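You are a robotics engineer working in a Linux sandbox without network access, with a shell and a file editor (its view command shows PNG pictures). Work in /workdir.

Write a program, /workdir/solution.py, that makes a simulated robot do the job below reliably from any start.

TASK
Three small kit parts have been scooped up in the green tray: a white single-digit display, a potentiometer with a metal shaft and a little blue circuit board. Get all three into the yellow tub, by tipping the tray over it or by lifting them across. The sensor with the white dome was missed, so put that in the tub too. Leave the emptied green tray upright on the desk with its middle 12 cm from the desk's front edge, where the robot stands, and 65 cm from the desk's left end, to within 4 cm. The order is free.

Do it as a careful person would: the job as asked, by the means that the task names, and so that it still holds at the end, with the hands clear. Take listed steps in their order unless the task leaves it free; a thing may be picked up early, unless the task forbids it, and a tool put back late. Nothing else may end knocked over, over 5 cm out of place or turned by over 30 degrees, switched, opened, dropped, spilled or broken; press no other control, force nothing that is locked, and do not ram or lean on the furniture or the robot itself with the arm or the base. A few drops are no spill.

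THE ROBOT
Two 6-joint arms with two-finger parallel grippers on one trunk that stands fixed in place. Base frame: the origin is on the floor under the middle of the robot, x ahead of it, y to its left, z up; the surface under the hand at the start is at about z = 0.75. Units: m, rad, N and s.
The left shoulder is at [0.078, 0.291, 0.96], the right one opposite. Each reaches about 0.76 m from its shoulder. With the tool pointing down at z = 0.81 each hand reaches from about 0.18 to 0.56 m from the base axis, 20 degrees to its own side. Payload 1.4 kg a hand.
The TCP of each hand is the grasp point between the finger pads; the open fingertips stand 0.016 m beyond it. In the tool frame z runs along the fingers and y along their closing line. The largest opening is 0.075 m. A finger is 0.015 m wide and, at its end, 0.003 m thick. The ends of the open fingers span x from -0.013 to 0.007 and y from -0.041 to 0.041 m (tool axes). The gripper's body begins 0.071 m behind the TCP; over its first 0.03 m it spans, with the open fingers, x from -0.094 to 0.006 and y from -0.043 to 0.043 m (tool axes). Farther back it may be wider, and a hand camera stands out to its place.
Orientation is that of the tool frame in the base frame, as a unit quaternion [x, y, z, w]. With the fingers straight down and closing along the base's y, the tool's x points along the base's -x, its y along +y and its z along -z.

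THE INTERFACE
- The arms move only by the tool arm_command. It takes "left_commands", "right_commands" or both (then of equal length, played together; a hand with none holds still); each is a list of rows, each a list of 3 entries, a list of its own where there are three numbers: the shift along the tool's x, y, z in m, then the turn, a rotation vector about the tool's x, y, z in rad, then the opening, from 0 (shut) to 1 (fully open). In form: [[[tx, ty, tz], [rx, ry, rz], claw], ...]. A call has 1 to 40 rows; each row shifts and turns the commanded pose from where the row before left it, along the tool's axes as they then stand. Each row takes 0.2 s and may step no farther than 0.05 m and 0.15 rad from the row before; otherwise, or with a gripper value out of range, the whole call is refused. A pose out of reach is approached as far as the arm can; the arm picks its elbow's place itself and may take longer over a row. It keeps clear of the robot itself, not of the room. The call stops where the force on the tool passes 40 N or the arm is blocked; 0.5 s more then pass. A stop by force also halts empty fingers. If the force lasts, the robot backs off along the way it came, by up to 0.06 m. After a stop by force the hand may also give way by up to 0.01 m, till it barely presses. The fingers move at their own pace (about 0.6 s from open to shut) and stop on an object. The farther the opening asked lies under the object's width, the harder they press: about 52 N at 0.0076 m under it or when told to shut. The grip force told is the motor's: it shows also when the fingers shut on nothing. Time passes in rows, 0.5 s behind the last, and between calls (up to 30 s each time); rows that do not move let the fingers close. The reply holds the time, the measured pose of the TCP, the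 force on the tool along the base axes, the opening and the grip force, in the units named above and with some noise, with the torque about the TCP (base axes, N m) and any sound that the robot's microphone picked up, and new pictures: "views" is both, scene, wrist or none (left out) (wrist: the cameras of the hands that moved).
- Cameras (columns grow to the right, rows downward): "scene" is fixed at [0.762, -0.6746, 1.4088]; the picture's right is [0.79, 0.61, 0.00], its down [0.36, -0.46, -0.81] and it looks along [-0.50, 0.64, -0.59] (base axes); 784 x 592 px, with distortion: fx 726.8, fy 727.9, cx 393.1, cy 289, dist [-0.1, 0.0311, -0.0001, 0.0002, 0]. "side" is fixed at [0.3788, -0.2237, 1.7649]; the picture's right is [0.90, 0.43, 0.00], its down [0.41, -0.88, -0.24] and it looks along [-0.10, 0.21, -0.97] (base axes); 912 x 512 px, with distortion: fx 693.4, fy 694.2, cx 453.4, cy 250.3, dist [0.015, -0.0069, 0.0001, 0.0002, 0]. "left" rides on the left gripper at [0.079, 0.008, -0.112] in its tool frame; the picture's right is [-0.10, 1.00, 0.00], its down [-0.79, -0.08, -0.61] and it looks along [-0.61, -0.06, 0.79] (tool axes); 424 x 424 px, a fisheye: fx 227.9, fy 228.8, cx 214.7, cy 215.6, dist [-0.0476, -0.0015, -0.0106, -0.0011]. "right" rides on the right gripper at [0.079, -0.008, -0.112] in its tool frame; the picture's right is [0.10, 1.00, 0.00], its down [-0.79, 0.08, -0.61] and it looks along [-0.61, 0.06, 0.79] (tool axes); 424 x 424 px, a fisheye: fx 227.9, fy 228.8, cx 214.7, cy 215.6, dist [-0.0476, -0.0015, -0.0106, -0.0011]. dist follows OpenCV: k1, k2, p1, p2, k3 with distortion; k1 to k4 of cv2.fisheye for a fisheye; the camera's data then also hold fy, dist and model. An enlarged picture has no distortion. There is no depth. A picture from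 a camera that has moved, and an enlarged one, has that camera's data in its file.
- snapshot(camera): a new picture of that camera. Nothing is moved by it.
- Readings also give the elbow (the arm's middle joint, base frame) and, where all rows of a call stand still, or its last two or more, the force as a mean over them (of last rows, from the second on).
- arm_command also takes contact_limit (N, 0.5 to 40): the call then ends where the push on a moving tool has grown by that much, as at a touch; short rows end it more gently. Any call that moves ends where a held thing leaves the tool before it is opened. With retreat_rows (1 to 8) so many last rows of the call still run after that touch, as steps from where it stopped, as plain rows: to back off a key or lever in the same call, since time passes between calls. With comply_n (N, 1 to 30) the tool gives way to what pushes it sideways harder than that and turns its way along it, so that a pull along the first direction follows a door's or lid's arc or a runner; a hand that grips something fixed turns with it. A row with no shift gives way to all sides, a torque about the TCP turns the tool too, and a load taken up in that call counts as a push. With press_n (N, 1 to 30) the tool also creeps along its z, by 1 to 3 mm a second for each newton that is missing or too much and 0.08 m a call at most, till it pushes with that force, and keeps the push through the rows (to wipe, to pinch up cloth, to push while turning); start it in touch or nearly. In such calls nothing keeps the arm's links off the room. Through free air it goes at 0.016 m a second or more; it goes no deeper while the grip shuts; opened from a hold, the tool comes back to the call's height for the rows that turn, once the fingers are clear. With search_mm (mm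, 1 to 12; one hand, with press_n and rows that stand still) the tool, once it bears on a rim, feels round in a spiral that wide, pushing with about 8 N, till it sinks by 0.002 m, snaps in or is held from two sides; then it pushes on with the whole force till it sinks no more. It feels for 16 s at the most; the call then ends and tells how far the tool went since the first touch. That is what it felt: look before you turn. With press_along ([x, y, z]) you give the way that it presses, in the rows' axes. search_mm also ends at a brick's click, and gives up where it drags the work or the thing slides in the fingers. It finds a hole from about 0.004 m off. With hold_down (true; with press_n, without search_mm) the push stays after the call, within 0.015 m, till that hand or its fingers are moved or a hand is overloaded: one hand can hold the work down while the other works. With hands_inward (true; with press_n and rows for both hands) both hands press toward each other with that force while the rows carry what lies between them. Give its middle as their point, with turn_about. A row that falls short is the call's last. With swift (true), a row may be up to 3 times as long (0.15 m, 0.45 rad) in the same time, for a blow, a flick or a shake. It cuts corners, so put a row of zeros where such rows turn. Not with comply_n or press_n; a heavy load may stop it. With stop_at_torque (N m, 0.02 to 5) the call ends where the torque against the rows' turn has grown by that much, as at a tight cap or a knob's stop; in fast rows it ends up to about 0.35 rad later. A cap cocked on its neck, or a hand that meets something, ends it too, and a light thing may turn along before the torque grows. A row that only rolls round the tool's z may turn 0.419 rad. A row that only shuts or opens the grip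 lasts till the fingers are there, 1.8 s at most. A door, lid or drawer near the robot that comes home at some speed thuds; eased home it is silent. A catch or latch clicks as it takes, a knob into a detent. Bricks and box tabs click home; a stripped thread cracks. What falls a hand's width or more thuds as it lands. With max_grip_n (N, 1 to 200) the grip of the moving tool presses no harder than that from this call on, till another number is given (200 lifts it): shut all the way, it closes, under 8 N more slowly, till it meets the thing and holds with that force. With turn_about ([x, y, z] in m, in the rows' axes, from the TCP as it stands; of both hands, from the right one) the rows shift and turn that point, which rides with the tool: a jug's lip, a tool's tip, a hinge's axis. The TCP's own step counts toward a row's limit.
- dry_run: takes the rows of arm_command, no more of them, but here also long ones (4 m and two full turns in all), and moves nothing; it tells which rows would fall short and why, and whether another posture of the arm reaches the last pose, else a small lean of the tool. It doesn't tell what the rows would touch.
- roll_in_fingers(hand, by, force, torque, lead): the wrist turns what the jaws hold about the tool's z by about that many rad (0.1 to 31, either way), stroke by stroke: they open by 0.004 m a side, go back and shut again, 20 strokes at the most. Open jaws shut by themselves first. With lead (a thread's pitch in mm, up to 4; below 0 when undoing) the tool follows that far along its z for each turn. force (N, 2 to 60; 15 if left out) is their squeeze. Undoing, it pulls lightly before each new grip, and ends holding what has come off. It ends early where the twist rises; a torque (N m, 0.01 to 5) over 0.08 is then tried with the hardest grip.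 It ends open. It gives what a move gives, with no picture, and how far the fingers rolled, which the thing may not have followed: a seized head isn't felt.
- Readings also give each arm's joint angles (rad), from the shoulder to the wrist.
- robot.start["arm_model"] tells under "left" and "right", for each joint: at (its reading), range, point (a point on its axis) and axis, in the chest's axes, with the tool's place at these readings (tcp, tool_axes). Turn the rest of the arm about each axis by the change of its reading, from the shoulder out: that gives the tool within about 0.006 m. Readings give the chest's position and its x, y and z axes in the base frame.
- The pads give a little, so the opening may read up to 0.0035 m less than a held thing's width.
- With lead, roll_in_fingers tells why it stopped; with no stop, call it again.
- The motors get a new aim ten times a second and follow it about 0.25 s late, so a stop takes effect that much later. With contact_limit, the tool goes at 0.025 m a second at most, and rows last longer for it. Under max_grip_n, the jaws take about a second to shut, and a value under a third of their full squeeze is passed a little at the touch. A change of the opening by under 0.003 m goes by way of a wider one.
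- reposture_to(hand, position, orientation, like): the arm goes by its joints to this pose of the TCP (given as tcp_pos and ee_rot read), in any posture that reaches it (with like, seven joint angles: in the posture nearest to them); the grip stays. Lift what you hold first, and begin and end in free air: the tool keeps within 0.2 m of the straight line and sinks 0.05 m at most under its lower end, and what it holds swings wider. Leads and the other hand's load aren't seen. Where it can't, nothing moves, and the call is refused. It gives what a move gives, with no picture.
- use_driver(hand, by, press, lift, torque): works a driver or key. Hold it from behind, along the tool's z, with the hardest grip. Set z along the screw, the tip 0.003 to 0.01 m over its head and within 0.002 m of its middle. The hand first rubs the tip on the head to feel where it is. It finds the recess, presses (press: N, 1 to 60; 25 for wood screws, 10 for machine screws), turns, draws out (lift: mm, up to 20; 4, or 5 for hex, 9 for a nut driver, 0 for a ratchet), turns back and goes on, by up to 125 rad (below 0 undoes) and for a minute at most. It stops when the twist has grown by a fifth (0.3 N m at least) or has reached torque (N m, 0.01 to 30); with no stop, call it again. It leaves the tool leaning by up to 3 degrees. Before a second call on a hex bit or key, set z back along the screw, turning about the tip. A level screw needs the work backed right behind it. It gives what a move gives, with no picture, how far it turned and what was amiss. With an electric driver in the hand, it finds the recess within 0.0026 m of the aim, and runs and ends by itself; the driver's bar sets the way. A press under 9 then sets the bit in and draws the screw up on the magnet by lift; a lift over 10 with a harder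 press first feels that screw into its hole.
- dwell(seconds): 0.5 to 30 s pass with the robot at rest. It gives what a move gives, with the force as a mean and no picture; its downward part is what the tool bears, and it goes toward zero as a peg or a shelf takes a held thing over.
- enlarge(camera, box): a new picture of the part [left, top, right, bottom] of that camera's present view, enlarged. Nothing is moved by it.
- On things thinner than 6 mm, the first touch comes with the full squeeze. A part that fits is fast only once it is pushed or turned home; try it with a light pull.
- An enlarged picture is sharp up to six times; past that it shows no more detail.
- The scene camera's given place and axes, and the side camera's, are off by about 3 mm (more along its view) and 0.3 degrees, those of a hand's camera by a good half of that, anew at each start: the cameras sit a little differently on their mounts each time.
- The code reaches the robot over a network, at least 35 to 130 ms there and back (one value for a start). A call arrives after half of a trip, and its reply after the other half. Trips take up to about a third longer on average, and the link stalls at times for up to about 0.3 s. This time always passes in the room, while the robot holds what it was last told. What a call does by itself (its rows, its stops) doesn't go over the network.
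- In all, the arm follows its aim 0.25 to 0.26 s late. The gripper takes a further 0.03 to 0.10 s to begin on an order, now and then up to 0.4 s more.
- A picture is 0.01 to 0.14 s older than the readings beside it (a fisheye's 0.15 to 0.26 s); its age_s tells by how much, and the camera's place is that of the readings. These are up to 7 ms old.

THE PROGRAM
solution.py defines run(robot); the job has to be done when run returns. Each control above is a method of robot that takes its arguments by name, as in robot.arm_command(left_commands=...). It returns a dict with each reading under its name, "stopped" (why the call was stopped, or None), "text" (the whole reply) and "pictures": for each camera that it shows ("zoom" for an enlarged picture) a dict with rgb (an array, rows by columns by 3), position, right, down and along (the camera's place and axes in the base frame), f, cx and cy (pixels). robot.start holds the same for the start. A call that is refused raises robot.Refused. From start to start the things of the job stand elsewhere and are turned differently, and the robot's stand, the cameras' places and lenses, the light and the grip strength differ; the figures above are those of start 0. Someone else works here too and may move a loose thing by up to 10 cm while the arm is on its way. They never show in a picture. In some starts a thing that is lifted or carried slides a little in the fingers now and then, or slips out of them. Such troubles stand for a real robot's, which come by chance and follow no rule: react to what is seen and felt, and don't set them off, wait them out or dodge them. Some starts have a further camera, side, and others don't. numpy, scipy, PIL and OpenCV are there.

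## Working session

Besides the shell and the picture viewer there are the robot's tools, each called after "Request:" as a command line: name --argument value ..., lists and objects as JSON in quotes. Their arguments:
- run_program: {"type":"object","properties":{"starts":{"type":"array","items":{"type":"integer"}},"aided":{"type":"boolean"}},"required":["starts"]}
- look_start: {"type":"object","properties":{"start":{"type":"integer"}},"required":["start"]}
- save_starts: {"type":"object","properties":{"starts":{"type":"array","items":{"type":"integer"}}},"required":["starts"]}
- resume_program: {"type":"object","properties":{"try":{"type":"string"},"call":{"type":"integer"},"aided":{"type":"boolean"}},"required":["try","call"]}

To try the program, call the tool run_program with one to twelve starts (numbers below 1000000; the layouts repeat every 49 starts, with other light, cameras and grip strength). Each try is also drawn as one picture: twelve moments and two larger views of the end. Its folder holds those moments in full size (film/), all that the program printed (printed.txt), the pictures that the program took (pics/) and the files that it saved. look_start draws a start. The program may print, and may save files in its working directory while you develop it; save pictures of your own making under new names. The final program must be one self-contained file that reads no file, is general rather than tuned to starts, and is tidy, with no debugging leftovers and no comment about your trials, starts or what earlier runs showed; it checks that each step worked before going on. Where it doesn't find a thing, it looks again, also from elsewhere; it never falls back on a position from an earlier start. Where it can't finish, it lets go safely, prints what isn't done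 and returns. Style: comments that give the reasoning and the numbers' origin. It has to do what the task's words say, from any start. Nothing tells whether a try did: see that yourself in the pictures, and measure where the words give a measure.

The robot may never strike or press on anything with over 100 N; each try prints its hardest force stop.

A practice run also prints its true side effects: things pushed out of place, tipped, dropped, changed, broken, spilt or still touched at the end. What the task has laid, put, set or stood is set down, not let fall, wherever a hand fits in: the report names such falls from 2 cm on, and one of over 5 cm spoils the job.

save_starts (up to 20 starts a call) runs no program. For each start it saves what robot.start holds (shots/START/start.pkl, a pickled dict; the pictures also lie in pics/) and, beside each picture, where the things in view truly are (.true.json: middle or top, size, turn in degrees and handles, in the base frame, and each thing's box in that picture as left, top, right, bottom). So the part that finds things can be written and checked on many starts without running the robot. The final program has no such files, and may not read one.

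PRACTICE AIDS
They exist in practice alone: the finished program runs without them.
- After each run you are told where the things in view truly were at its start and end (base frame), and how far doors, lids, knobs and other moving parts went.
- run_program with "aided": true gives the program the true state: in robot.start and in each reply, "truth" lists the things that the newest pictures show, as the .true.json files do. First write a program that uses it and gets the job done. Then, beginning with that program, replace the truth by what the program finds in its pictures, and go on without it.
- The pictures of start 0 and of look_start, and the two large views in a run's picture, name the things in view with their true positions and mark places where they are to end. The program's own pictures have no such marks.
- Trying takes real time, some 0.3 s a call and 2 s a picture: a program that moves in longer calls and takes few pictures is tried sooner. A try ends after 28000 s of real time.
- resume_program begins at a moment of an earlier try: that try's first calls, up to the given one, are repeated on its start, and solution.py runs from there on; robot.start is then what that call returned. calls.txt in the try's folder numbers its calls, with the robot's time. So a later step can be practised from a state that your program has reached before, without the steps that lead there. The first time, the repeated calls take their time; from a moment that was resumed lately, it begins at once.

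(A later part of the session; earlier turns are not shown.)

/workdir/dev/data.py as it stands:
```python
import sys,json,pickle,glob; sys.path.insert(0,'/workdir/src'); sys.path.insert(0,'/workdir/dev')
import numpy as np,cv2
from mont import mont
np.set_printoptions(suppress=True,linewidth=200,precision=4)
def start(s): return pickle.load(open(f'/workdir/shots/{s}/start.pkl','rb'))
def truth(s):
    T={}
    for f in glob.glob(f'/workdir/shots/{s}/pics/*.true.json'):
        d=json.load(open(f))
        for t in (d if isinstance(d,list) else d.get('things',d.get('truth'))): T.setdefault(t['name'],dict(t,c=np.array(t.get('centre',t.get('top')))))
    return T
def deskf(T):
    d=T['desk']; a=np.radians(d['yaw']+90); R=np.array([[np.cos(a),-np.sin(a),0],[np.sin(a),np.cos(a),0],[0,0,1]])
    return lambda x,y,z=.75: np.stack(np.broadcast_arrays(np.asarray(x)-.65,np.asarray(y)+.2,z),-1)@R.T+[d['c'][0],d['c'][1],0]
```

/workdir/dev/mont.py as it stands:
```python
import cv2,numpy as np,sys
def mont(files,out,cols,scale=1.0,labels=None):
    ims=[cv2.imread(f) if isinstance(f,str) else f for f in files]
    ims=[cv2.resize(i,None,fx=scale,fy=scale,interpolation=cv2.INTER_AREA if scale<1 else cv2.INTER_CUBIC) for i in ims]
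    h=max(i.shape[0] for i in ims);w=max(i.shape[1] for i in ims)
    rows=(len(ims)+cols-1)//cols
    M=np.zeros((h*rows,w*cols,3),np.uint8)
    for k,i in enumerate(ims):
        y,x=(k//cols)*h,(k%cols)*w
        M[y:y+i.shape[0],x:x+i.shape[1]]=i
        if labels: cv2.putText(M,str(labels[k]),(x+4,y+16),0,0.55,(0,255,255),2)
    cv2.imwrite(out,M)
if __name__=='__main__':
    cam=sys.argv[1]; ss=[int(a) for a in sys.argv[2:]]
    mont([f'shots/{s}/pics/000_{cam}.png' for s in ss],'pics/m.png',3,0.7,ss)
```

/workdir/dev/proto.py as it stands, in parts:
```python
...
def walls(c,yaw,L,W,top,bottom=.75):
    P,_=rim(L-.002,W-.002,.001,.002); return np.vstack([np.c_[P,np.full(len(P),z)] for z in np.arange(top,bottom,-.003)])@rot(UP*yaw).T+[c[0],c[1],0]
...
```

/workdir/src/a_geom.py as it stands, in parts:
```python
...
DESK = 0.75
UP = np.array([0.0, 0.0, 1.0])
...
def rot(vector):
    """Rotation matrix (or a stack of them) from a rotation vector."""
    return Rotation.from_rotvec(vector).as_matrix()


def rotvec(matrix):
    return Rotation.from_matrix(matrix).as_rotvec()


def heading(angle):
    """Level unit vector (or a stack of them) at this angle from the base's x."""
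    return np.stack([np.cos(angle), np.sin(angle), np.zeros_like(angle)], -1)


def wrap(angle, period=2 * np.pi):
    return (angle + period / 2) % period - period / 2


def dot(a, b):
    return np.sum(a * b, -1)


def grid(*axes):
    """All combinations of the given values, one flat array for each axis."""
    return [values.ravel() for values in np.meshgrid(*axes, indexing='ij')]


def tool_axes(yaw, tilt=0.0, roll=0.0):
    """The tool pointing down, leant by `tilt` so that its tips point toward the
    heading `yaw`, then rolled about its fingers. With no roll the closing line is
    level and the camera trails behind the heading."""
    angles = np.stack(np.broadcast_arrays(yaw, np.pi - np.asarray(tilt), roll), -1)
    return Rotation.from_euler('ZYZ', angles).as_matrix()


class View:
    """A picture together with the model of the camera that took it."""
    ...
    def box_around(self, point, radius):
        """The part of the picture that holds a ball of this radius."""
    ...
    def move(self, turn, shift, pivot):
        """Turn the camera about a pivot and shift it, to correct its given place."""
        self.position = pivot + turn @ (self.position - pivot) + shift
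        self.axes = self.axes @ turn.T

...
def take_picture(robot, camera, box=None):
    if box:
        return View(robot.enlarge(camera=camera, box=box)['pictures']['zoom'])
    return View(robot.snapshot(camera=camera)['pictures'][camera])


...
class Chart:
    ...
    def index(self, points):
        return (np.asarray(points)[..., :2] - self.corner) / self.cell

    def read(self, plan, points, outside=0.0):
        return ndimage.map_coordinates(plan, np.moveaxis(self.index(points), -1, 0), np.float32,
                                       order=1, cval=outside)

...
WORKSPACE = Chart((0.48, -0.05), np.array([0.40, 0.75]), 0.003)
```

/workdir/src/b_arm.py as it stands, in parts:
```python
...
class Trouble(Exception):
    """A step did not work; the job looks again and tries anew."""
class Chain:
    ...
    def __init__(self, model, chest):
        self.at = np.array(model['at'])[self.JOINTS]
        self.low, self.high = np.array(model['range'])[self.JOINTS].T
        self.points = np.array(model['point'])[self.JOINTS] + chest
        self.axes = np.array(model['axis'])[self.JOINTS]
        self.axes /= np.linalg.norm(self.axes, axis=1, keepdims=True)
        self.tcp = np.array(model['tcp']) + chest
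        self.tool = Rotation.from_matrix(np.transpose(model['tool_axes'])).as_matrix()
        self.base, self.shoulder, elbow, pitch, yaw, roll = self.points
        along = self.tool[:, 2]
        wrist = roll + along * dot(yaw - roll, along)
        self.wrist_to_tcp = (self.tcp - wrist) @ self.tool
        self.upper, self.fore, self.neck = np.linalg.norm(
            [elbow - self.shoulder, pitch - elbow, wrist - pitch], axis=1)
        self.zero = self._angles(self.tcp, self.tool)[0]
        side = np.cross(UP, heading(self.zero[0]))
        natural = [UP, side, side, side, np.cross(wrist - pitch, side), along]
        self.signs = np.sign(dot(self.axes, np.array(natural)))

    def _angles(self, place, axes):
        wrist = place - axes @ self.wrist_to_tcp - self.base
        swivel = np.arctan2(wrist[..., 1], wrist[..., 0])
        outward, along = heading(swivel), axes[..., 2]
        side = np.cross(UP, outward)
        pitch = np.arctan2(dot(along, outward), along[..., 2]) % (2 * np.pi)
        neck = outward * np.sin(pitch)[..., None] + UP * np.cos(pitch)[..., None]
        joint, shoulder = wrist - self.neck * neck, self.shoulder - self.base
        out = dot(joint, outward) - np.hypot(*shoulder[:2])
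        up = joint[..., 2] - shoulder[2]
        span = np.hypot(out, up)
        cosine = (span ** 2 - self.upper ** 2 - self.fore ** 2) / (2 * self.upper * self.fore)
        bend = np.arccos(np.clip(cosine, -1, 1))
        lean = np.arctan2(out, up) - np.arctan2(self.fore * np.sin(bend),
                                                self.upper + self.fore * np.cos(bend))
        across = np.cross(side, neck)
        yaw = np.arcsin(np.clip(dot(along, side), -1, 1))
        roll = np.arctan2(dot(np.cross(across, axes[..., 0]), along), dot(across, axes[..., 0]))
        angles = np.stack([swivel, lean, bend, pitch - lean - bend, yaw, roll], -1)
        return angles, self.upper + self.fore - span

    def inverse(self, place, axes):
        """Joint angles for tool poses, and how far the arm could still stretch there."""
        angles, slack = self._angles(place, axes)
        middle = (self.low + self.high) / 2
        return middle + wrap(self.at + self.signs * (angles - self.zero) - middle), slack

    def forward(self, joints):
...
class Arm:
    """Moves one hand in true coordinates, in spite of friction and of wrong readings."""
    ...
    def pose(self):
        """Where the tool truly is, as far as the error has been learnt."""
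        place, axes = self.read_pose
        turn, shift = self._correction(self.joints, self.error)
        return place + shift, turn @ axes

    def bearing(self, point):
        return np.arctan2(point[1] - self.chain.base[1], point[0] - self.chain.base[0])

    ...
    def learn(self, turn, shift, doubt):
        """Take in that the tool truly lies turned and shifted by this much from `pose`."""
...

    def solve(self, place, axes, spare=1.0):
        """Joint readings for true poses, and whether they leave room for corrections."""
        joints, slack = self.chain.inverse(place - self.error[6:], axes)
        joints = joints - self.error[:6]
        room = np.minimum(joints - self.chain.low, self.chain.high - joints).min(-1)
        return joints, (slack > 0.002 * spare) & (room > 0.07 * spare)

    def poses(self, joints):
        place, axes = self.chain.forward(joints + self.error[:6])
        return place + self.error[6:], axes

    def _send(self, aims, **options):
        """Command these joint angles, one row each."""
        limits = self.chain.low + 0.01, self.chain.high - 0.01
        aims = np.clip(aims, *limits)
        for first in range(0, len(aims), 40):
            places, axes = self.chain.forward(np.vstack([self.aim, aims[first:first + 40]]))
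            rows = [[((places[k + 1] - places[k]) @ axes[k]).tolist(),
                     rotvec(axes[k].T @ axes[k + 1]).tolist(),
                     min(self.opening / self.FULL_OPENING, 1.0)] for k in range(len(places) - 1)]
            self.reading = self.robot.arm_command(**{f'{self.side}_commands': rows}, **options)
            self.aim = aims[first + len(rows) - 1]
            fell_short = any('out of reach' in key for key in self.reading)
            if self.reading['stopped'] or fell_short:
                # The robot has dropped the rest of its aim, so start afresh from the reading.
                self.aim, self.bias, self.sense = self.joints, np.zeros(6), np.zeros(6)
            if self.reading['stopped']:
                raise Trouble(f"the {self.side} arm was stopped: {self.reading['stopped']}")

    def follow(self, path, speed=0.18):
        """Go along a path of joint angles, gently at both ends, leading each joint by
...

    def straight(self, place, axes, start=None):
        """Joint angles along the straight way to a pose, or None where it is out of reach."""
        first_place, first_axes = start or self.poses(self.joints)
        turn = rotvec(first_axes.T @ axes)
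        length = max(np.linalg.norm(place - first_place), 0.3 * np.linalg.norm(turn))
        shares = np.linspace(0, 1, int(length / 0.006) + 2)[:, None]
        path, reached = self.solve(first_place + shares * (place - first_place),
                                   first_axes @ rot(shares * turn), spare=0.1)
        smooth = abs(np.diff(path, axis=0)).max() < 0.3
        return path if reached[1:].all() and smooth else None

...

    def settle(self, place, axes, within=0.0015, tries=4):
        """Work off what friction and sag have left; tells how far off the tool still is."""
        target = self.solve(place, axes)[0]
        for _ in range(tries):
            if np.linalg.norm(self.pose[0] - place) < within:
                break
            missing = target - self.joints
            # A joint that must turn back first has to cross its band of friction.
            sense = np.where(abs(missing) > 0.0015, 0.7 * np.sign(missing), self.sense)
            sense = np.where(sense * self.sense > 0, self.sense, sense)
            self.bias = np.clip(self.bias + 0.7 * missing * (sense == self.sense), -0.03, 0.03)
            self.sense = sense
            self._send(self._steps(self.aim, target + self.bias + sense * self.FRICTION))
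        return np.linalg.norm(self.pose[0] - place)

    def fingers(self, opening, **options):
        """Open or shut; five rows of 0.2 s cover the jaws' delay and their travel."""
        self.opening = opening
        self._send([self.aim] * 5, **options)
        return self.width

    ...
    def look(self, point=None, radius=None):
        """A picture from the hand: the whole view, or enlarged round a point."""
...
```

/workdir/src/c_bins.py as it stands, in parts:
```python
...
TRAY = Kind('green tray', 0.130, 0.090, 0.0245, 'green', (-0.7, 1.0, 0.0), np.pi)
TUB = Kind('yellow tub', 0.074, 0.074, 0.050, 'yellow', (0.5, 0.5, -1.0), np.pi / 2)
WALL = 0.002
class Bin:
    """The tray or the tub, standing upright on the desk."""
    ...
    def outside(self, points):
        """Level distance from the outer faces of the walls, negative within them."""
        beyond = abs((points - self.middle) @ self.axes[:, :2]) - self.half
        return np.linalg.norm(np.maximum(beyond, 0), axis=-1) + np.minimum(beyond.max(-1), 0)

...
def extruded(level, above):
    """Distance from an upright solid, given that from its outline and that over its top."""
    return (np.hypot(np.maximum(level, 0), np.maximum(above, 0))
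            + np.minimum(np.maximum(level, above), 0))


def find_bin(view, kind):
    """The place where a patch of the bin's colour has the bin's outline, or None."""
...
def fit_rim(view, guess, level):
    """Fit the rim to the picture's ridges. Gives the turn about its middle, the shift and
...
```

```bash
cd /workdir; python3 - <<'E'
s=open('src/b_arm.py').read()
s=s.replace('''        self.signs = np.sign(dot(self.axes, np.array(natural)))
''','''        self.signs = np.sign(dot(self.axes, np.array(natural)))
        # The elbow is kept short of straight, where it could flip over.
        self.low[2] = self.at[2] - self.zero[2] + 0.06
''')
s=s.replace('''        """Joint angles for tool poses, and how far the arm could still stretch there."""
        angles, slack = self._angles(place, axes)
        middle = (self.low + self.high) / 2
        return middle + wrap(self.at + self.signs * (angles - self.zero) - middle), slack
''','''        """Joint angles for tool poses; a pose too far away gets a straight elbow."""
        middle = (self.low + self.high) / 2
        return middle + wrap(self.at + self.signs * (self._angles(place, axes) - self.zero) - middle)
''')
s=s.replace("self.zero = self._angles(self.tcp, self.tool)[0]","self.zero = self._angles(self.tcp, self.tool)")
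s=s.replace('''        span = np.hypot(out, up)
        cosine = (span ** 2 - self.upper ** 2 - self.fore ** 2) / (2 * self.upper * self.fore)
''','''        cosine = ((out ** 2 + up ** 2 - self.upper ** 2 - self.fore ** 2)
                  / (2 * self.upper * self.fore))
''')
s=s.replace('''        angles = np.stack([swivel, lean, bend, pitch - lean - bend, yaw, roll], -1)
        return angles, self.upper + self.fore - span
''','''        return np.stack([swivel, lean, bend, pitch - lean - bend, yaw, roll], -1)
''')
s=s.replace('''    def solve(self, place, axes, spare=1.0):
        """Joint readings for true poses, and whether they leave room for corrections."""
        joints, slack = self.chain.inverse(place - self.error[6:], axes)
        joints = joints - self.error[:6]
        room = np.minimum(joints - self.chain.low, self.chain.high - joints).min(-1)
        return joints, (slack > 0.002 * spare) & (room > 0.07 * spare)
''','''    def solve(self, place, axes, spare=0.09):
        """Joint readings for true poses, and whether each joint has `spare` rad left."""
        joints = self.chain.inverse(place - self.error[6:], axes) - self.error[:6]
        room = np.minimum(joints - self.chain.low, self.chain.high - joints).min(-1)
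        return np.clip(joints, self.chain.low, self.chain.high), room > spare
''')
s=s.replace('''        limits = self.chain.low + 0.01, self.chain.high - 0.01
        aims = np.clip(aims, *limits)
''','''        aims = np.clip(aims, self.chain.low + 0.01, self.chain.high - 0.01)
''')
old=s[s.index("    def straight(self"):s.index("    def settle(self")]
new='''    def way(self, first, last):
        """Joint angles from one posture to another: with the tool on a straight line
        where all of that is in reach, and otherwise joint by joint."""
        places, axes = self.poses(np.array([first, last]))
        turn = rotvec(axes[0].T @ axes[1])
        length = max(np.linalg.norm(places[1] - places[0]), 0.3 * abs(last - first).max())
        shares = np.linspace(0, 1, int(length / 0.006) + 3)[:, None]
        path, reached = self.solve(places[0] + shares * (places[1] - places[0]),
                                   axes[0] @ rot(shares * turn), spare=0.0)
        if reached[1:-1].all() and abs(np.diff(path, axis=0)).max() < 0.25:
            return path
        return first + shares * (last - first)

    def glide(self, place, axes, speed=0.06):
        self.follow(self.way(self.joints, self.solve(place, axes)[0]), speed)

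'''
s=s.replace(old,new)
open('src/b_arm.py','w').write(s)
E
cat > src/d_plan.py <<'E'
from b_arm import *
from c_bins import *


# ---------------------------------------------------------------- keeping clear

def hand_shape():
    """Points on a hand in tool axes (shut), the finger each belongs to (1, -1 or 0 for
    none) and the room each should have. The outline is measured from pictures of it."""
    points = []
    stations = [-0.060, -0.050, -0.035, 0.0, 0.016]
    for z in np.r_[0.016:-0.025:-0.004, -0.030:-0.061:-0.0075]:
        slanted_edge = np.interp(z, stations, [-0.095, -0.090, -0.055, -0.022, -0.007])
        thickness = np.interp(z, stations, [0.025, 0.021, 0.017, 0.006, 0.003])
        for x in np.linspace(slanted_edge, 0.007, int((0.007 - slanted_edge) / 0.009) + 2):
            points += [(x, finger * y, z, finger) for finger in (1, -1) for y in (0, thickness)]
    x, y, z = grid(np.linspace(-0.1, 0.012, 8), np.linspace(-0.045, 0.045, 6), [-0.062, -0.09])
    points += list(zip(x, y, z, 0 * x))
    # The camera, a cube of 20 mm on a rod, stands 8 mm to one side or the other.
    points += [(x, 0, -0.117, 0) for x in np.arange(0.02, 0.08, 0.01)]
    points += [(0.087 + 0.014 * np.cos(angle), y, -0.122 + 0.014 * np.sin(angle), 0)
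               for angle in np.arange(8) * np.pi / 4 for y in (-0.017, 0, 0.017)]
    points = np.array(points)
    # A wrong angle counts for more the farther a point is from the fingertips.
    room = np.interp(np.linalg.norm(points[:, :3] - [0, 0, 0.016], axis=1),
                     [0.0, 0.06, 0.16], [0.005, 0.008, 0.010])
    return points[:, :3], points[:, 3], room


HAND, HAND_FINGER, HAND_ROOM = hand_shape()
TIP_CORNERS = np.array([(x, y, 0.016) for x in (-0.007, 0.007) for y in (-1, 1)])
PAD = np.array([-0.003, 0.0, 0.009])


def tips_below(axes, opening):
    """How far the lowest corner of the fingertips lies under the TCP."""
    up = axes[..., 2, :]
    return (0.007 * abs(up[..., 0]) + (opening / 2 + 0.003) * abs(up[..., 1])
            - 0.016 * up[..., 2])


class Heap:
    """Things known by the cells that they cover and a height that they stay under."""

    def __init__(self, chart, covered, top):
        self.chart, self.top = chart, top
        covered = covered.astype(np.uint8)
        self.level = np.clip(chart.cell * (cv2.distanceTransform(1 - covered, cv2.DIST_L2, 5)
                                           - cv2.distanceTransform(covered, cv2.DIST_L2, 5)), -1, 1)

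    def distance(self, points):
        return extruded(self.chart.read(self.level, points, 1.0), points[..., 2] - self.top)


def robot_distance(points):
    """Distance from the beam across the robot's front and from the arms' feet on it."""
    beyond = abs(points - [0.05, 0.0, 0.83]) - [0.12, 0.425, 0.03]
    beam = np.linalg.norm(np.maximum(beyond, 0), axis=-1) + np.minimum(beyond.max(-1), 0)
    level = np.hypot(points[..., 0] - 0.06, abs(points[..., 1]) - 0.3) - 0.055
    return np.minimum(beam, extruded(level, points[..., 2] - 1.0))


def crowding(obstacles, places, axes, openings, load=None):
    """For each pose, how much room (m) the hand and its load lack."""
    shape = np.tile(HAND, (len(places), 1, 1))
    shape[..., 1] += np.multiply.outer(np.broadcast_to(openings, len(places)) / 2, HAND_FINGER)
    room = HAND_ROOM
    if load is not None:
        shape = np.concatenate([shape, np.tile(load, (len(places), 1, 1))], 1)
        room = np.r_[room, np.full(len(load), 0.006)]
    points = places[:, None] + shape @ np.swapaxes(axes, 1, 2)
    gap = np.minimum(robot_distance(points) - 0.01, points[..., 2] - DESK + 0.003)
    low = points[..., 2] < DESK + TUB.height + 0.015
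    for obstacle in obstacles:
        gap[low] = np.minimum(gap[low], obstacle.distance(points[low]))
    lack = np.maximum(room - gap, 0)
    # The sum tells a wall that cuts through the hand from one that only grazes it.
    return lack.max(1) + 0.03 * lack.sum(1)


def cheapest(costs, usable, extra):
    """The usable candidate with the least sum of its cost and a dearer `extra` cost,
    as (index, sum). Candidates that cannot win any more are not worked out."""
    order = np.flatnonzero(usable)[np.argsort(costs[usable])]
    best, least = None, np.inf
    for first in range(0, min(len(order), 3000), 150):
        batch = order[first:first + 150]
        if costs[batch[0]] >= least:
            break
        totals = costs[batch] + extra(batch)
        if totals.min() < least:
            best, least = batch[totals.argmin()], totals.min()
    return best, least


def travel(arm, obstacles, place, axes, load=None, speed=0.18, lifts=(0, 0.03, 0.06, 0.1, 0.16)):
    """Go to a pose by the lowest way that has room."""
    start = arm.poses(arm.joints)
    best, least = None, np.inf
    for lift in lifts:
        height = min(start[0][2], place[2]) + lift
        stops = [arm.joints]
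        stops += [arm.solve(np.r_[at[:2], height], turned)[0]
                  for at, turned in (start, (place, axes)) if at[2] < height]
        stops.append(arm.solve(place, axes)[0])
        path = np.vstack([arm.way(first, last) for first, last in zip(stops, stops[1:])])
        lack = crowding(obstacles, *arm.poses(path), max(arm.width, arm.opening), load)
        excess = lack.max() - max(lack[0], lack[-1])
        if excess < least:
            best, least = path, excess
        if excess < 0.0005:
            break
    if least > 0.012:
        raise Trouble(f'the {arm.side} hand has no clear way')
    arm.follow(best, speed)


# ---------------------------------------------------------------- choosing poses

# Costs have no unit: 1 is a slight drawback, such as a millimetre of missing room.
Plan = namedtuple('Plan', 'cost place axes opening')
NO_PLAN = Plan(np.inf, None, None, None)
HOVER = 0.04


def degrees(first, last, step):
    return np.radians(np.arange(first, last + 0.01, step))


def plan_look(arm, obstacles, point, turn=0.0, distance=0.09):
    """A pose from which the camera looks steeply down on a point, past the fingers."""
    yaw, tilt, aside, ahead = grid(turn + degrees(-30, 30, 10), degrees(0, 72, 3),
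                                   [0.04, 0.02, 0.0, -0.02], distance + np.array([0, 0.03, 0.07]))
    axes = tool_axes(arm.bearing(point) + yaw, tilt)
    target = np.stack([aside, 0 * aside, ahead], -1)
    places = point - dot(axes, target[:, None])
    sight = dot(axes, (target - arm.eye.position)[:, None])
    slant = np.arccos(-sight[:, 2] / np.linalg.norm(sight, axis=1))
    costs = 10 * slant + 8 * abs(yaw - turn) + 50 * (0.04 - aside) + 20 * (ahead - distance)
    usable = arm.solve(places, axes)[1] & (places[:, 2] > DESK + 0.075)
    best, cost = cheapest(costs, usable, lambda k: 1000 * crowding(
        obstacles, places[k] - 0.015 * UP, axes[k], arm.FULL_OPENING))
    return NO_PLAN if best is None else Plan(cost, places[best], axes[best], arm.FULL_OPENING)


def plan_grasp(arm, obstacles, body, floor, shun=()):
    """A pinch across a small thing, given as a cloud of points, that lies on `floor`."""
    middle = body.mean(0)
    yaw, tilt, roll, short = grid(degrees(-105, 105, 7.5), degrees(0, 63, 3),
                                  degrees(-50, 50, 10), [0.0, 0.006])
    axes = tool_axes(arm.bearing(middle) + yaw, tilt, roll)
    closing = axes[..., 1]
    across = closing * [1, 1, 0] / np.linalg.norm(closing[:, :2], axis=1, keepdims=True)
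    sample = body[::len(body) // 150 + 1] - middle
    low, high = np.percentile(sample @ across.T, [1, 99], axis=0)
    width = high - low + 0.002
    # 7 mm a side covers the errors of sight and of aim.
    openings = np.minimum(width + 0.014, arm.FULL_OPENING)
    forward = np.cross(across, UP)
    places = middle + across * (low + high)[:, None] / 2 - forward * short[:, None] - axes @ PAD
    places[:, 2] = floor + 0.003 + tips_below(axes, width + 0.002)
    slope = np.degrees(abs(np.arcsin(closing[:, 2])))
    # The narrowest way across meets flat sides; a level closing line lifts squarely; and
    # at 15 degrees of lean the wedge of the fingers stands nearly upright.
    costs = (400 * (width - width.min()) + 0.1 * slope + 0.004 * slope ** 2 + 400 * short
             + 3 * abs(tilt - np.radians(15)) + 0.7 * abs(yaw) + abs(roll))
    for failed in shun:
        costs += 4 * (abs(closing @ failed) > np.cos(np.radians(20)))
    usable = arm.solve(places, axes)[1] & arm.solve(places + HOVER * UP, axes)[1]
    best, cost = cheapest(costs, usable, lambda k: 1000 * crowding(
        obstacles, places[k], axes[k], openings[k]))
    return NO_PLAN if best is None else Plan(cost, places[best], axes[best], openings[best])


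def plan_release(arm, obstacles, tub, load, opening, gap, taken=()):
    """A pose that holds the load (points in tool axes) `gap` over the tub's floor."""
    yaw, tilt, along, across = grid(degrees(-90, 90, 7.5), degrees(-15, 50, 5),
                                    np.linspace(-0.015, 0.015, 7), [-0.005, 0.0, 0.005])
    yaw = yaw + arm.bearing(tub.middle)
    axes = tool_axes(yaw, tilt)
    spots = tub.middle + heading(yaw) * along[:, None] + axes[..., 1] * across[:, None]
    places = spots - axes @ load.mean(0)
    below = np.maximum(-(axes[:, 2] @ load.T).min(1), tips_below(axes, opening))
    places[:, 2] = DESK + WALL + gap + below
    costs = 3 * abs(tilt - np.radians(15)) + 0.7 * abs(yaw - arm.bearing(tub.middle))
    for spot in taken:
        costs += 100 * np.maximum(0.025 - np.linalg.norm(spots - spot, axis=1), 0)
    usable = arm.solve(places, axes)[1] & arm.solve(places + (0.065 - gap) * UP, axes)[1]
    # The fingers are made wider than they are, to centre them between the walls.
    best, cost = cheapest(costs, usable, lambda k: 1000 * crowding(
        obstacles, places[k], axes[k], opening + 0.004, load))
    return NO_PLAN if best is None else Plan(cost, places[best], axes[best], opening)


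def plan_shift(arm, obstacles, contents, tray, goal):
    """Where to pinch a wall of the tray and where to set it down, as two plans."""
    opening = 0.020
    wall, slide, flip, tilt, turn, goal_x, goal_y = grid(
        np.arange(4), [-0.025, 0.0, 0.025], [0, np.pi], degrees(0, 54, 3), degrees(-30, 30, 15),
        [-0.012, 0.0, 0.012], [-0.012, 0.0, 0.012])
    normal = tray.yaw + wall * np.pi / 2
    yaw = normal + np.pi / 2 + flip
    grips = (heading(normal) * (tray.half[wall % 2] - WALL / 2)[:, None]
             + heading(normal + np.pi / 2) * slide[:, None])
    axes, end_axes = tool_axes(yaw, tilt), tool_axes(yaw + turn, tilt)
    places = tray.middle + grips - axes @ PAD
    # The tips go 15 mm down the 22 mm of the wall's inside.
    places[:, 2] = tray.middle[2] - 0.015 + tips_below(axes, opening)
    goals = np.stack([goal[0] + goal_x, goal[1] + goal_y, 0 * turn + tray.middle[2]], -1)
    ends = goals + dot(rot(turn[:, None] * UP), (places - tray.middle)[:, None])
    costs = (3 * abs(tilt - np.radians(15)) + 4 * abs(turn) + 60 * abs(slide) + (wall % 2 == 0)
             + 150 * np.hypot(goal_x, goal_y) + 0.7 * abs(wrap(yaw - arm.bearing(tray.middle))))
    usable = np.all([arm.solve(at + lift * UP, turned)[1] for lift in (0, HOVER)
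                     for at, turned in ((places, axes), (ends, end_axes))], 0)
    rim = tray.rim()[0] - tray.middle

    def lack(k):
        outline = goals[k, None] + rim @ np.swapaxes(rot(turn[k, None] * UP), 1, 2) - 0.015 * UP
        gap = np.min([obstacle.distance(outline).min(1) for obstacle in obstacles], 0)
        return (1000 * crowding(obstacles + contents, places[k], axes[k], opening)
                + 1000 * crowding(obstacles, ends[k], end_axes[k], opening)
                + 300 * np.maximum(0.02 - gap, 0))

    best, cost = cheapest(costs, usable, lack)
    if best is None:
        return NO_PLAN, NO_PLAN
    return (Plan(cost, places[best], axes[best], opening),
            Plan(cost, ends[best], end_axes[best], opening))
E
cat > dev/t13.py <<'E'
from data import *
from d_plan import *
import time
def box(c,yaw,L,W,H,z0):
    x,y,z=grid(np.arange(-L/2,L/2+1e-4,.002),np.arange(-W/2,W/2+1e-4,.002),np.arange(0,H,.003)); return np.c_[x,y,z]@rot(UP*yaw).T+[c[0],c[1],z0]
def rect(chart,c,yaw,L,W): return (abs((chart.xy-c[:2])@rot(UP*yaw)[:2,:2])<[L/2,W/2]).all(-1)
def clutter(T):
    f=deskf(T); y0=np.radians(T['desk']['yaw']+90); W=WORKSPACE; D=np.radians
    low=rect(W,f(.53,-.109),y0,.1,.08)|rect(W,f(.479,-.214),y0,.075,.127)|rect(W,f(.553,-.199),y0,.08,.067)|rect(W,f(.683,-.123),y0+D(27),.068,.062)|rect(W,f(.56,-.28),y0,.2,.16)
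    return [Heap(W,low,.77),Heap(W,rect(W,f(.572,.001),y0+D(-7),.188,.15)|rect(W,f(.592,.164),y0+D(-7),.188,.17),.789)]
def eul(p,a): 
    e=Rotation.from_matrix(p.axes).as_euler('ZYZ'); return '%5.1f y%4.0f t%3.0f r%4.0f'%(p.cost,np.degrees(wrap(e[0]-a.bearing(p.place))),180-np.degrees(e[1]),np.degrees(e[2]))
class R_:
    def __init__(s,st): s.start=st
if __name__=='__main__':
  import warnings; warnings.simplefilter('ignore')
  for s in map(int,sys.argv[1:]):
    t0=time.time();st=start(s);T=truth(s);f=deskf(T); arms=[Arm(R_(st),x) for x in('left','right')]
    tray=Bin(TRAY,T['parts tray']['c'],np.radians(T['parts tray']['yaw'])); tub=Bin(TUB,T['spent cell tub']['c'],np.radians(T['spent cell tub']['yaw']))
    ob=clutter(T); goal=f(.28,.1); y0=np.radians(T['desk']['yaw']+90); t2=Bin(TRAY,goal,tray.yaw)
    sens=box(f(.619,-.107),y0+np.radians(-34),.024,.032,.02,.752); board=box(f(.325,.09),y0,.028,.022,.013,.753)
    for a in arms:
        sh=plan_shift(a,ob+[tub],[],tray,goal)[0]; g=plan_grasp(a,ob+[tub,t2],board,.753); gs=plan_grasp(a,ob+[tub,t2],sens,.752)
        load=box([0,0],0,.028,.022,.013,.002); r=plan_release(a,ob+[tub,t2],tub,load,.03,.014)
        print('%2d'%s,a.side[0],' | '.join(n+' '+(eul(p,a) if p.place is not None else ' '*21) for n,p in(('shift',sh),('board',g),('sens',gs),('rel',r))),'%.0fs'%(time.time()-t0))
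E
cd dev; python3 t13.py 0 1 3 6 7 8 12 14 22 25 26 31 41 42
```

```text
 0 l shift   1.0 y  35 t  3 r  -0 | board   2.9 y  38 t 15 r  -0 | sens  23.4 y  -8 t 45 r  50 | rel   1.7 y  -8 t 15 r   0 3s
 0 r shift   1.3 y -48 t  3 r  -0 | board   3.7 y -45 t 15 r  10 | sens   5.2 y  31 t 33 r  -0 | rel   2.3 y -16 t  5 r  -0 6s
 1 l shift   0.2 y  13 t 15 r  -0 | board   0.9 y  23 t 24 r   0 | sens  76.6 y  -8 t 63 r  50 | rel   2.7 y -45 t 15 r   0 3s
 1 r shift   1.7 y -44 t 36 r  -0 | board   1.6 y -53 t 27 r   0 | sens  15.3 y  15 t 51 r -30 | rel   2.1 y  30 t 15 r  -0 6s
 3 l shift   0.3 y  21 t 15 r  -0 | board   1.5 y  31 t 27 r   0 | sens  48.0 y -15 t 57 r  50 | rel   1.8 y   8 t 15 r   0 4s
 3 r shift   0.6 y -44 t 15 r  -0 | board   1.3 y -53 t 24 r   0 | sens   6.7 y  38 t 45 r  10 | rel   1.9 y   0 t 15 r   0 7s
 6 l shift   0.9 y   5 t 30 r  -0 | board   1.4 y   8 t 27 r   0 | sens                       | rel  13.4 y -68 t 50 r   0 3s
 6 r shift   0.7 y -64 t 15 r  -0 | board   1.8 y -69 t 24 r  -0 | sens   5.2 y  39 t 33 r   0 | rel  11.6 y -37 t  5 r   0 6s
 7 l shift   0.3 y  29 t 15 r  -0 | board   0.8 y  30 t 24 r   0 | sens                       | rel   2.5 y  45 t 15 r   0 3s
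 7 r shift   1.0 y -41 t 24 r   0 | board   1.9 y -45 t 24 r   0 | sens  13.0 y  15 t 48 r -10 | rel   2.6 y -38 t 15 r  -0 6s
 8 l shift   0.1 y   6 t 15 r  -0 | board   1.0 y  15 t 24 r   0 | sens  38.5 y  -8 t 54 r  50 | rel   1.4 y  -8 t 15 r  -0 3s
 8 r shift   2.3 y -48 t 48 r   0 | board   5.0 y -46 t 36 r  10 | sens  25.1 y   7 t 57 r  50 | rel   2.1 y   0 t 15 r  -0 6s
12 l shift   1.3 y -15 t 36 r   0 | board   1.4 y -23 t 27 r   0 | sens                       | rel   2.2 y  38 t 15 r   0 3s
12 r shift   3.5 y  11 t 39 r   0 | board   9.7 y  15 t 33 r  -0 | sens   5.1 y   8 t 33 r   0 | rel   1.9 y  38 t 15 r   0 6s
14 l shift   0.8 y   0 t 30 r  -0 | board   0.8 y   8 t 24 r   0 | sens                       | rel  14.9 y  67 t  5 r   0 3s
14 r shift   0.8 y -67 t 15 r  -0 | board   2.0 y -76 t 27 r  -0 | sens   5.4 y  31 t 33 r  -0 | rel  14.0 y -45 t  5 r   0 6s
22 l shift   0.9 y   7 t 15 r  -0 | board   1.4 y  15 t 27 r   0 | sens  21.5 y -15 t 45 r  30 | rel   1.6 y  -8 t 15 r  -0 3s
22 r shift   2.9 y  32 t 30 r   0 | board   3.1 y -61 t 39 r   0 | sens   8.5 y  15 t 45 r  10 | rel   1.6 y  -8 t 15 r   0 7s
25 l shift   0.1 y   6 t 15 r  -0 | board   1.0 y  15 t 24 r   0 | sens  38.5 y  -8 t 54 r  50 | rel   1.9 y  -8 t 15 r   0 3s
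25 r shift   2.5 y -48 t 51 r  -0 | board   5.0 y -46 t 36 r  10 | sens  25.1 y   7 t 57 r  50 | rel   1.8 y   8 t 15 r  -0 6s
26 l shift   0.2 y  13 t 15 r  -0 | board   0.9 y  23 t 24 r   0 | sens  76.6 y  -8 t 63 r  50 | rel   3.1 y   0 t 25 r  -0 2s
26 r shift   1.7 y -44 t 36 r  -0 | board   1.9 y -53 t 30 r   0 | sens  15.3 y  15 t 51 r -30 | rel   1.9 y  23 t 15 r   0 5s
31 l shift   1.1 y -21 t 30 r  -0 | board   1.7 y -30 t 27 r  -0 | sens                       | rel   1.9 y -30 t 15 r   0 3s
31 r shift   5.7 y   6 t 48 r  -0 | board   9.7 y   8 t 42 r  -0 | sens   5.9 y  -0 t 33 r  10 | rel   1.9 y -15 t 15 r   0 6s
41 l shift   0.8 y   0 t 30 r  -0 | board   0.8 y   8 t 24 r  -0 | sens                       | rel  16.1 y -77 t 40 r   0 3s
41 r shift   0.8 y -62 t 15 r  -0 | board   2.0 y -76 t 27 r  -0 | sens   5.4 y  31 t 33 r   0 | rel  12.3 y -35 t  5 r   0 6s
42 l shift   1.0 y  35 t  3 r  -0 | board   2.9 y  38 t 15 r   0 | sens  23.4 y  -8 t 45 r  50 | rel   5.1 y  61 t  5 r   0 3s
42 r shift   1.3 y -48 t  3 r  -0 | board   3.7 y -45 t 15 r  10 | sens   5.2 y  31 t 33 r   0 | rel   3.5 y -54 t  5 r   0 7s
```

```bash
cd /workdir; cat > src/f_job.py <<'E'
from d_plan import *


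# ---------------------------------------------------------------- the job

class Job:
    def __init__(self, robot):
        self.robot = robot
        self.arms = [Arm(robot, 'left'), Arm(robot, 'right')]
        self.fixed = {name: View(picture) for name, picture in robot.start['pictures'].items()
                      if name not in ('left', 'right')}
        self.bins = {}
        self.clutter = []
        self.working = None
        self.spots = []

    @property
    def obstacles(self):
        return [*self.clutter, *self.bins.values()]

    def park(self, arm):
        """Beside its own shoulder a hand is clear of the other arm and of the cameras."""
        bearing = arm.outward * np.radians(50)
        place = arm.chain.base * [1, 1, 0] + 0.25 * heading(bearing) + 0.96 * UP
        if np.linalg.norm(arm.pose[0] - place) > 0.03:
            travel(arm, self.obstacles, place, tool_axes(bearing, np.radians(20)))

    def use(self, arm):
        for other in self.arms:
            if other is not arm:
                self.park(other)
        if not arm.sightings:
            for kind in (TUB, TRAY):
                self.inspect(arm, kind)

    def survey(self):
        for kind in (TRAY, TUB):
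            for view in self.fixed.values():
                found = find_bin(view, kind)
                if found:
                    self.bins[kind] = found

    def inspect(self, arm, kind, turn=0.0):
        """Look closely at a bin, learning both its place and the arm's error. Gives the
        picture, with its camera set exactly to the bin."""
        for _ in range(3):
            known = self.bins[kind]
            plan = plan_look(arm, self.obstacles, known.middle, turn)
            if plan.place is None:
                break
            arm.opening = plan.opening
            travel(arm, self.obstacles, plan.place, plan.axes)
            view = arm.look(known.middle, kind.length / 2 + 0.04)
            guess = find_bin(view, kind)
            turned, shift, share = fit_rim(view, guess, level=False) if guess else (0, 0, 0)
            if share < 0.5:
                self.search(arm, kind)
                continue
            middle, axes = guess.middle + shift, rot(turned) @ guess.axes
            yaw = np.arctan2(axes[1, 0], axes[0, 0])
            twist = wrap(known.yaw - yaw, kind.period)
            slack = 1.0 if arm.sightings else 3.0
            unmoved = (np.linalg.norm(middle - known.middle) < 0.014 * slack
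                       and abs(twist) < np.radians(4) * slack)
            true = Bin(kind, known.middle, yaw + twist) if unmoved else Bin(kind, middle, yaw)
            place, tool = arm.pose
            righting = true.axes @ axes.T
            doubt = np.array([0.008, 0.008, 0.02, 0.004, 0.004, 0.001])
            if not unmoved:
                doubt[2:5] = 1.0
            arm.learn(righting, true.middle + righting @ (place - middle) - place, doubt)
            change = arm.pose[1] @ tool.T
            long_side = change @ axes[:, 0]
            found = Bin(kind, arm.pose[0] + change @ (middle - place),
                        np.arctan2(long_side[1], long_side[0]))
            view.move(found.axes @ axes.T, found.middle - middle, middle)
            self.bins[kind] = found
            return view
        raise Trouble(f'the {kind.name} was not seen from close by')

    def search(self, arm, kind):
        """Find a bin that is not where it was."""
        found = find_bin(arm.look(), kind)
        if found:
            self.bins[kind] = found
        else:
            self.park(arm)
            self.fixed = {name: take_picture(self.robot, name) for name in self.fixed}
            self.survey()

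    def glance(self, arm, kind):
        """Check a bin's place from where the hand is; tells how far it was off."""
        known = self.bins[kind]
        view = arm.look(known.middle, kind.length / 2 + 0.03)
        for guess in (known, None):
            guess = guess or find_bin(view, kind)
            turned, shift, share = fit_rim(view, guess, level=True) if guess else (0, 0, 0)
            if share > 0.35:
                self.bins[kind] = Bin(kind, guess.middle + shift, guess.yaw + turned[2])
                break
        else:
            self.search(arm, kind)
        found = self.bins[kind]
        return (np.linalg.norm(found.middle - known.middle)
                + kind.length / 2 * abs(wrap(found.yaw - known.yaw, kind.period)))

    def hover(self, arm, plan, obstacles):
        arm.opening = plan.opening
        travel(arm, obstacles, plan.place + HOVER * UP, plan.axes)

    def lower(self, arm, plan, above=0.018):
        """Come down in two stages, so that the hand is in line before it is among things."""
        arm.glide(plan.place + above * UP, plan.axes)
        arm.settle(plan.place + above * UP, plan.axes, within=0.002, tries=3)
        arm.glide(plan.place, plan.axes, speed=0.03)

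    def shift_tray(self):
        def plans(arm):
            return plan_shift(arm, [*self.clutter, self.bins[TUB]], self.contents(),
                              self.bins[TRAY], self.goal)

        arm = min(self.arms, key=lambda arm: plans(arm)[0].cost + 5 * self.far(arm, self.goal))
        self.use(arm)
        self.inspect(arm, TRAY)
        pinch, end = plans(arm)
        if pinch.place is None:
            raise Trouble('the tray is out of reach')
        self.hover(arm, pinch, self.obstacles)
        if self.glance(arm, TRAY) > 0.005:
            return
        tray = self.bins[TRAY]
        self.lower(arm, pinch)
        arm.settle(pinch.place, pinch.axes, within=0.002, tries=2)
        arm.fingers(0.0, max_grip_n=35)
        rim = tray.rim()[0][::3]
        load = (np.vstack([rim, rim - 0.022 * UP]) - pinch.place) @ pinch.axes
        arm.glide(pinch.place + 0.008 * UP, pinch.axes, speed=0.03)
        travel(arm, [*self.clutter, self.bins[TUB]], end.place + 0.008 * UP, end.axes, load, speed=0.07)
        arm.glide(end.place, end.axes, speed=0.03)
        arm.settle(end.place, end.axes, within=0.003, tries=2)
        turn = end.axes @ pinch.axes.T
        self.bins[TRAY] = Bin(TRAY, end.place + turn @ (tray.middle - pinch.place),
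                              tray.yaw + rotvec(turn)[2])
        arm.fingers(pinch.opening)
        arm.glide(end.place + HOVER * UP, end.axes)

    @staticmethod
    def far(arm, point):
        return np.linalg.norm((point - arm.chain.base)[:2])

    def pick(self, arm, plan, body):
        """Pinch and lift; gives the thing's points in tool axes."""
        self.lower(arm, plan)
        arm.settle(plan.place, plan.axes, tries=2)
        width = arm.fingers(0.0, max_grip_n=20)
        place, axes = arm.pose
        if width < 0.003:
            arm.fingers(plan.opening)
        arm.glide(plan.place + HOVER * UP, plan.axes)
        if width < 0.003 or arm.width < 0.003:
            raise Trouble('the fingers caught nothing')
        load = (body[::len(body) // 60 + 1] - place) @ axes
        load[:, 1] -= load[:, 1].mean()
        return load

    def deliver(self, arm, load):
        opening = arm.width + 0.009
        gap = 0.014 if self.spots else 0.007

        def release():
            plan = plan_release(arm, self.obstacles, self.bins[TUB], load, opening, gap, self.spots)
            if plan.place is None:
                raise Trouble('the tub is out of reach')
            return plan

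        plan = release()
        for _ in range(4):
            travel(arm, self.obstacles, plan.place + (0.062 - gap) * UP, plan.axes, load, speed=0.12)
            off = self.glance(arm, TUB)
            if off > 0.0015:
                plan = release()
            if off < 0.008:
                break
        else:
            raise Trouble('the tub does not stay in one place')
        travel(arm, self.obstacles, plan.place + (0.058 - gap) * UP, plan.axes, load, speed=0.08)
        self.lower(arm, plan, 0.052 - gap)
        if arm.width < 0.003:
            raise Trouble('the thing has slipped out')
        arm.fingers(opening)
        self.spots.append((plan.place + plan.axes @ load.mean(0)) * [1, 1, 0] + self.bins[TUB].middle * UP)
        arm.glide(plan.place + 0.06 * UP, plan.axes)
E
cat > dev/spy.py <<'E'
"""Development harness: records truth, pictures and moves; not part of the final program."""
import sys; sys.path.insert(0,'/workdir/src'); sys.path.insert(0,'/workdir/dev')
import pickle,time,traceback,warnings,numpy as np,cv2
warnings.simplefilter('ignore'); np.set_printoptions(suppress=True,linewidth=200,precision=4)
OUT=open('notes.txt','w'); LOG=[]
KEY=('parts tray','spent cell tub','motion sensor','single-digit display','potentiometer','motor driver board')
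class Spy:
    def __init__(s,robot,side=True):
        s.robot=robot; s.start=dict(robot.start); s.T={}; s.t=0; s.n=0; s.Refused=robot.Refused; s.upd(robot.start)
        if not side: s.start['pictures']={k:v for k,v in s.start['pictures'].items() if k!='side'}
    def upd(s,r):
        s.t=r.get('time',s.t)
        for t in r.get('truth',[]):
            n=t['name']; c=np.array(t.get('centre',t.get('top')))
            if n in KEY and n in s.T and np.linalg.norm((c-s.T[n]['c'])[:2])>.003: s.note('   MOVED',n,s.T[n]['c'],'->',c,t.get('yaw'),t.get('tilt'))
            s.T[n]=dict(t,c=c)
    def note(s,*a): print('%5.1f #%d'%(s.t,s.n),*a,file=OUT,flush=True)
    def __getattr__(s,name):
        f=getattr(s.robot,name)
        def call(**kw):
            r=f(**kw); s.n+=1; s.upd(r)
            if name=='arm_command':
                ex=[l for l in r['text'].split('\n') if not l.startswith(('left_','right_','chest','time','left joints','right joints'))]
                if ex or r['stopped']: s.note('   TEXT',r['stopped'],ex)
                for side in('left','right'):
                    if side+'_commands' in kw and np.linalg.norm(r[side+'_contact_force'])>18: s.note('   FORCE',r[side+'_contact_force'],r[side+'_tcp_pos'])
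            return r
        return call
def keep(spy,tag,v,**kw):
    d={k:np.copy(x) if isinstance(x,np.ndarray) else x for k,x in v.__dict__.items() if k not in('rgb','colours')}
    LOG.append(dict(tag=tag,n=spy.n,png=cv2.imencode('.png',v.rgb)[1],view=d,T={k:spy.T[k] for k in KEY+('desk',) if k in spy.T},**kw))
def dump(): pickle.dump(LOG,open('log.pkl','wb'))
def trace(spy,obj,name,before=None,after=None):
    f=getattr(obj,name)
    def g(*a,**k):
        if before: before(*a,**k)
        r=f(*a,**k)
        if after: after(r,*a,**k)
        return r
    setattr(obj,name,g)
E
cat > dev/oracle.py <<'E'
from spy import *
import f_job,d_plan
from f_job import *
from t13 import box,clutter,eul
from data import deskf
PARTS=KEY[3:]
def body(t):
    L,W,H=t['size']; z0,z1=t.get('foot_top_z',[t['c'][2]-H/2,t['c'][2]+H/2])
    return box(t['c'],np.radians(t['yaw']),L,W,z1-z0,z0)
def run(robot):
    S=Spy(robot)
    try: go(S)
    except Exception: S.note(traceback.format_exc()); print('CRASH')
    dump()
def go(S):
    J=Job(S); T=S.T
    tb=lambda k,n:Bin(k,T[n]['c'],np.radians(T[n]['yaw']))
    def survey(): J.bins={TRAY:tb(TRAY,KEY[0]),TUB:tb(TUB,KEY[1])}
    J.survey=survey; survey(); J.clutter=clutter(T); J.goal=deskf(T)(.28,.1)
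    J.contents=lambda:[]
    def err(k):
        t=tb(k,KEY[0] if k is TRAY else KEY[1]); b=J.bins[k]; return ((b.middle-t.middle)[:2]*1000).round(1),np.degrees(wrap(b.yaw-t.yaw,k.period)).round(1)
    def insp(r,arm,k,*a): S.note('inspect',arm.side,k.name,*err(k),np.degrees(arm.error[:6]).round(1),(arm.error[6:]*1000).round(0)); keep(S,'inspect '+k.name,r,bin=(J.bins[k].middle,J.bins[k].yaw))
    trace(S,J,'inspect',after=insp)
    trace(S,J,'glance',after=lambda r,arm,k:S.note('glance',k.name,round(r*1000,1),*err(k)))
    trace(S,J,'search',before=lambda arm,k:S.note('SEARCH',k.name))
    trace(S,J,'lower',after=lambda r,arm,p,*a:S.note('lower',arm.side,eul(p,arm),'err',((arm.pose[0]-p.place)*1000).round(1)))
    for a in J.arms:
        trace(S,a,'settle',before=lambda p,R,a=a,**k:setattr(a,'e0',(np.linalg.norm(a.pose[0]-p),S.n)),after=lambda r,p,R,a=a,**k:S.note('  settle %.1f -> %.1f in %d'%(a.e0[0]*1000,r*1000,S.n-a.e0[1])))
        trace(S,a,'fingers',after=lambda r,o,**k:S.note('  fingers',round(o,4),r))
    def wide(tag):
        for c in J.fixed: keep(S,tag+' '+c,take_picture(S,c))
    def zooms(tag,p,r):
        for c,v in J.fixed.items():
            b=v.box_around(p,r)
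            if b: keep(S,tag+' '+c,take_picture(S,c,b))
    for a in J.arms: J.park(a)
    wide('parked')
    intub=lambda n:J.bins[TUB].outside(T[n]['c'])<0
    def refresh():
        for n in KEY[2:]:
            if not intub(n): zooms('lost',T[n]['c'],.12)
    looked=False
    for step in range(12):
        try:
            if np.linalg.norm((J.bins[TRAY].middle-J.goal)[:2])>.025:
                S.note('== tray'); J.shift_tray()
                if not looked:
                    looked=True; a=J.arms[0]; J.use(a); e=heading(np.radians(T['desk']['yaw']+180)); 
                    yaw=np.arctan2(e[1],e[0])-.25; b=min(yaw,np.radians(60)); travel(a,J.obstacles,a.chain.base*[1,1,0]+heading(b)*.42+UP*1.12,tool_axes(yaw,np.radians(42))); keep(S,'lookout',a.look())
                continue
            todo=[n for n in PARTS+(KEY[2],) if not intub(n) and n not in getattr(J,'done',[])]
            if not todo: break
            n=todo[0]; S.note('==',n); b=body(T[n]); floor=b[:,2].min()
            others=lambda:[Heap(WORKSPACE,Bin(Kind('',*T[m]['size'][:2],0,0,0,0),T[m]['c'],np.radians(T[m]['yaw'])).outside(WORKSPACE.at(0))<0,.768) for m in todo[1:]]
            load0=box([0,0],0,.02,.02,.013,.002)
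            arm=min(J.arms,key=lambda a:plan_grasp(a,J.obstacles,b,floor).cost+plan_release(a,J.obstacles,J.bins[TUB],load0,.03,.014).cost+8*J.far(a,J.bins[TUB].middle))
            J.use(arm)
            if J.bins[TRAY].outside(T[n]['c'])<0:
                if n==PARTS[0]:
                    J.inspect(arm,TRAY,np.radians(40)); J.inspect(arm,TRAY,np.radians(-40)); J.park(arm); zooms('tray',J.bins[TRAY].middle,.085)
                J.inspect(arm,TRAY)
            else:
                zooms('thing',T[n]['c'],.06)
                for turn in(np.radians(25),0):
                    p=plan_look(arm,J.obstacles,T[n]['c'],turn); arm.opening=.075; travel(arm,J.obstacles,p.place,p.axes); keep(S,'wide '+n,arm.look()); keep(S,'look '+n,arm.look(T[n]['c'],.05))
            b=body(T[n]); plan=plan_grasp(arm,J.obstacles+others(),b,b[:,2].min())
            J.hover(arm,plan,J.obstacles); keep(S,'hover '+n,arm.look(b.mean(0),.04))
            if np.linalg.norm(body(T[n]).mean(0)-b.mean(0))>.003: continue
            load=J.pick(arm,plan,b); J.deliver(arm,load); J.done=getattr(J,'done',[])+[n]
        except Trouble as e:
            S.note('TROUBLE',e); print('TROUBLE',e)
            for a in J.arms:
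                if a.pose[0][2]<.83: a.glide(a.pose[0]+.04*UP,a.pose[1])
                J.park(a)
            wide('trouble'); refresh(); survey()
    keep(S,'tub end',J.inspect(arm,TUB))
    for a in J.arms: J.park(a)
    wide('end'); print('in tub',[int(intub(n)) for n in KEY[2:]],'tray',((T[KEY[0]]['c']-J.goal)[:2]*1000).round())
E
cat > solution.py <<'E'
import sys; sys.path.insert(0,'/workdir/dev')
from oracle import run
E
```

```text
(no output)
```

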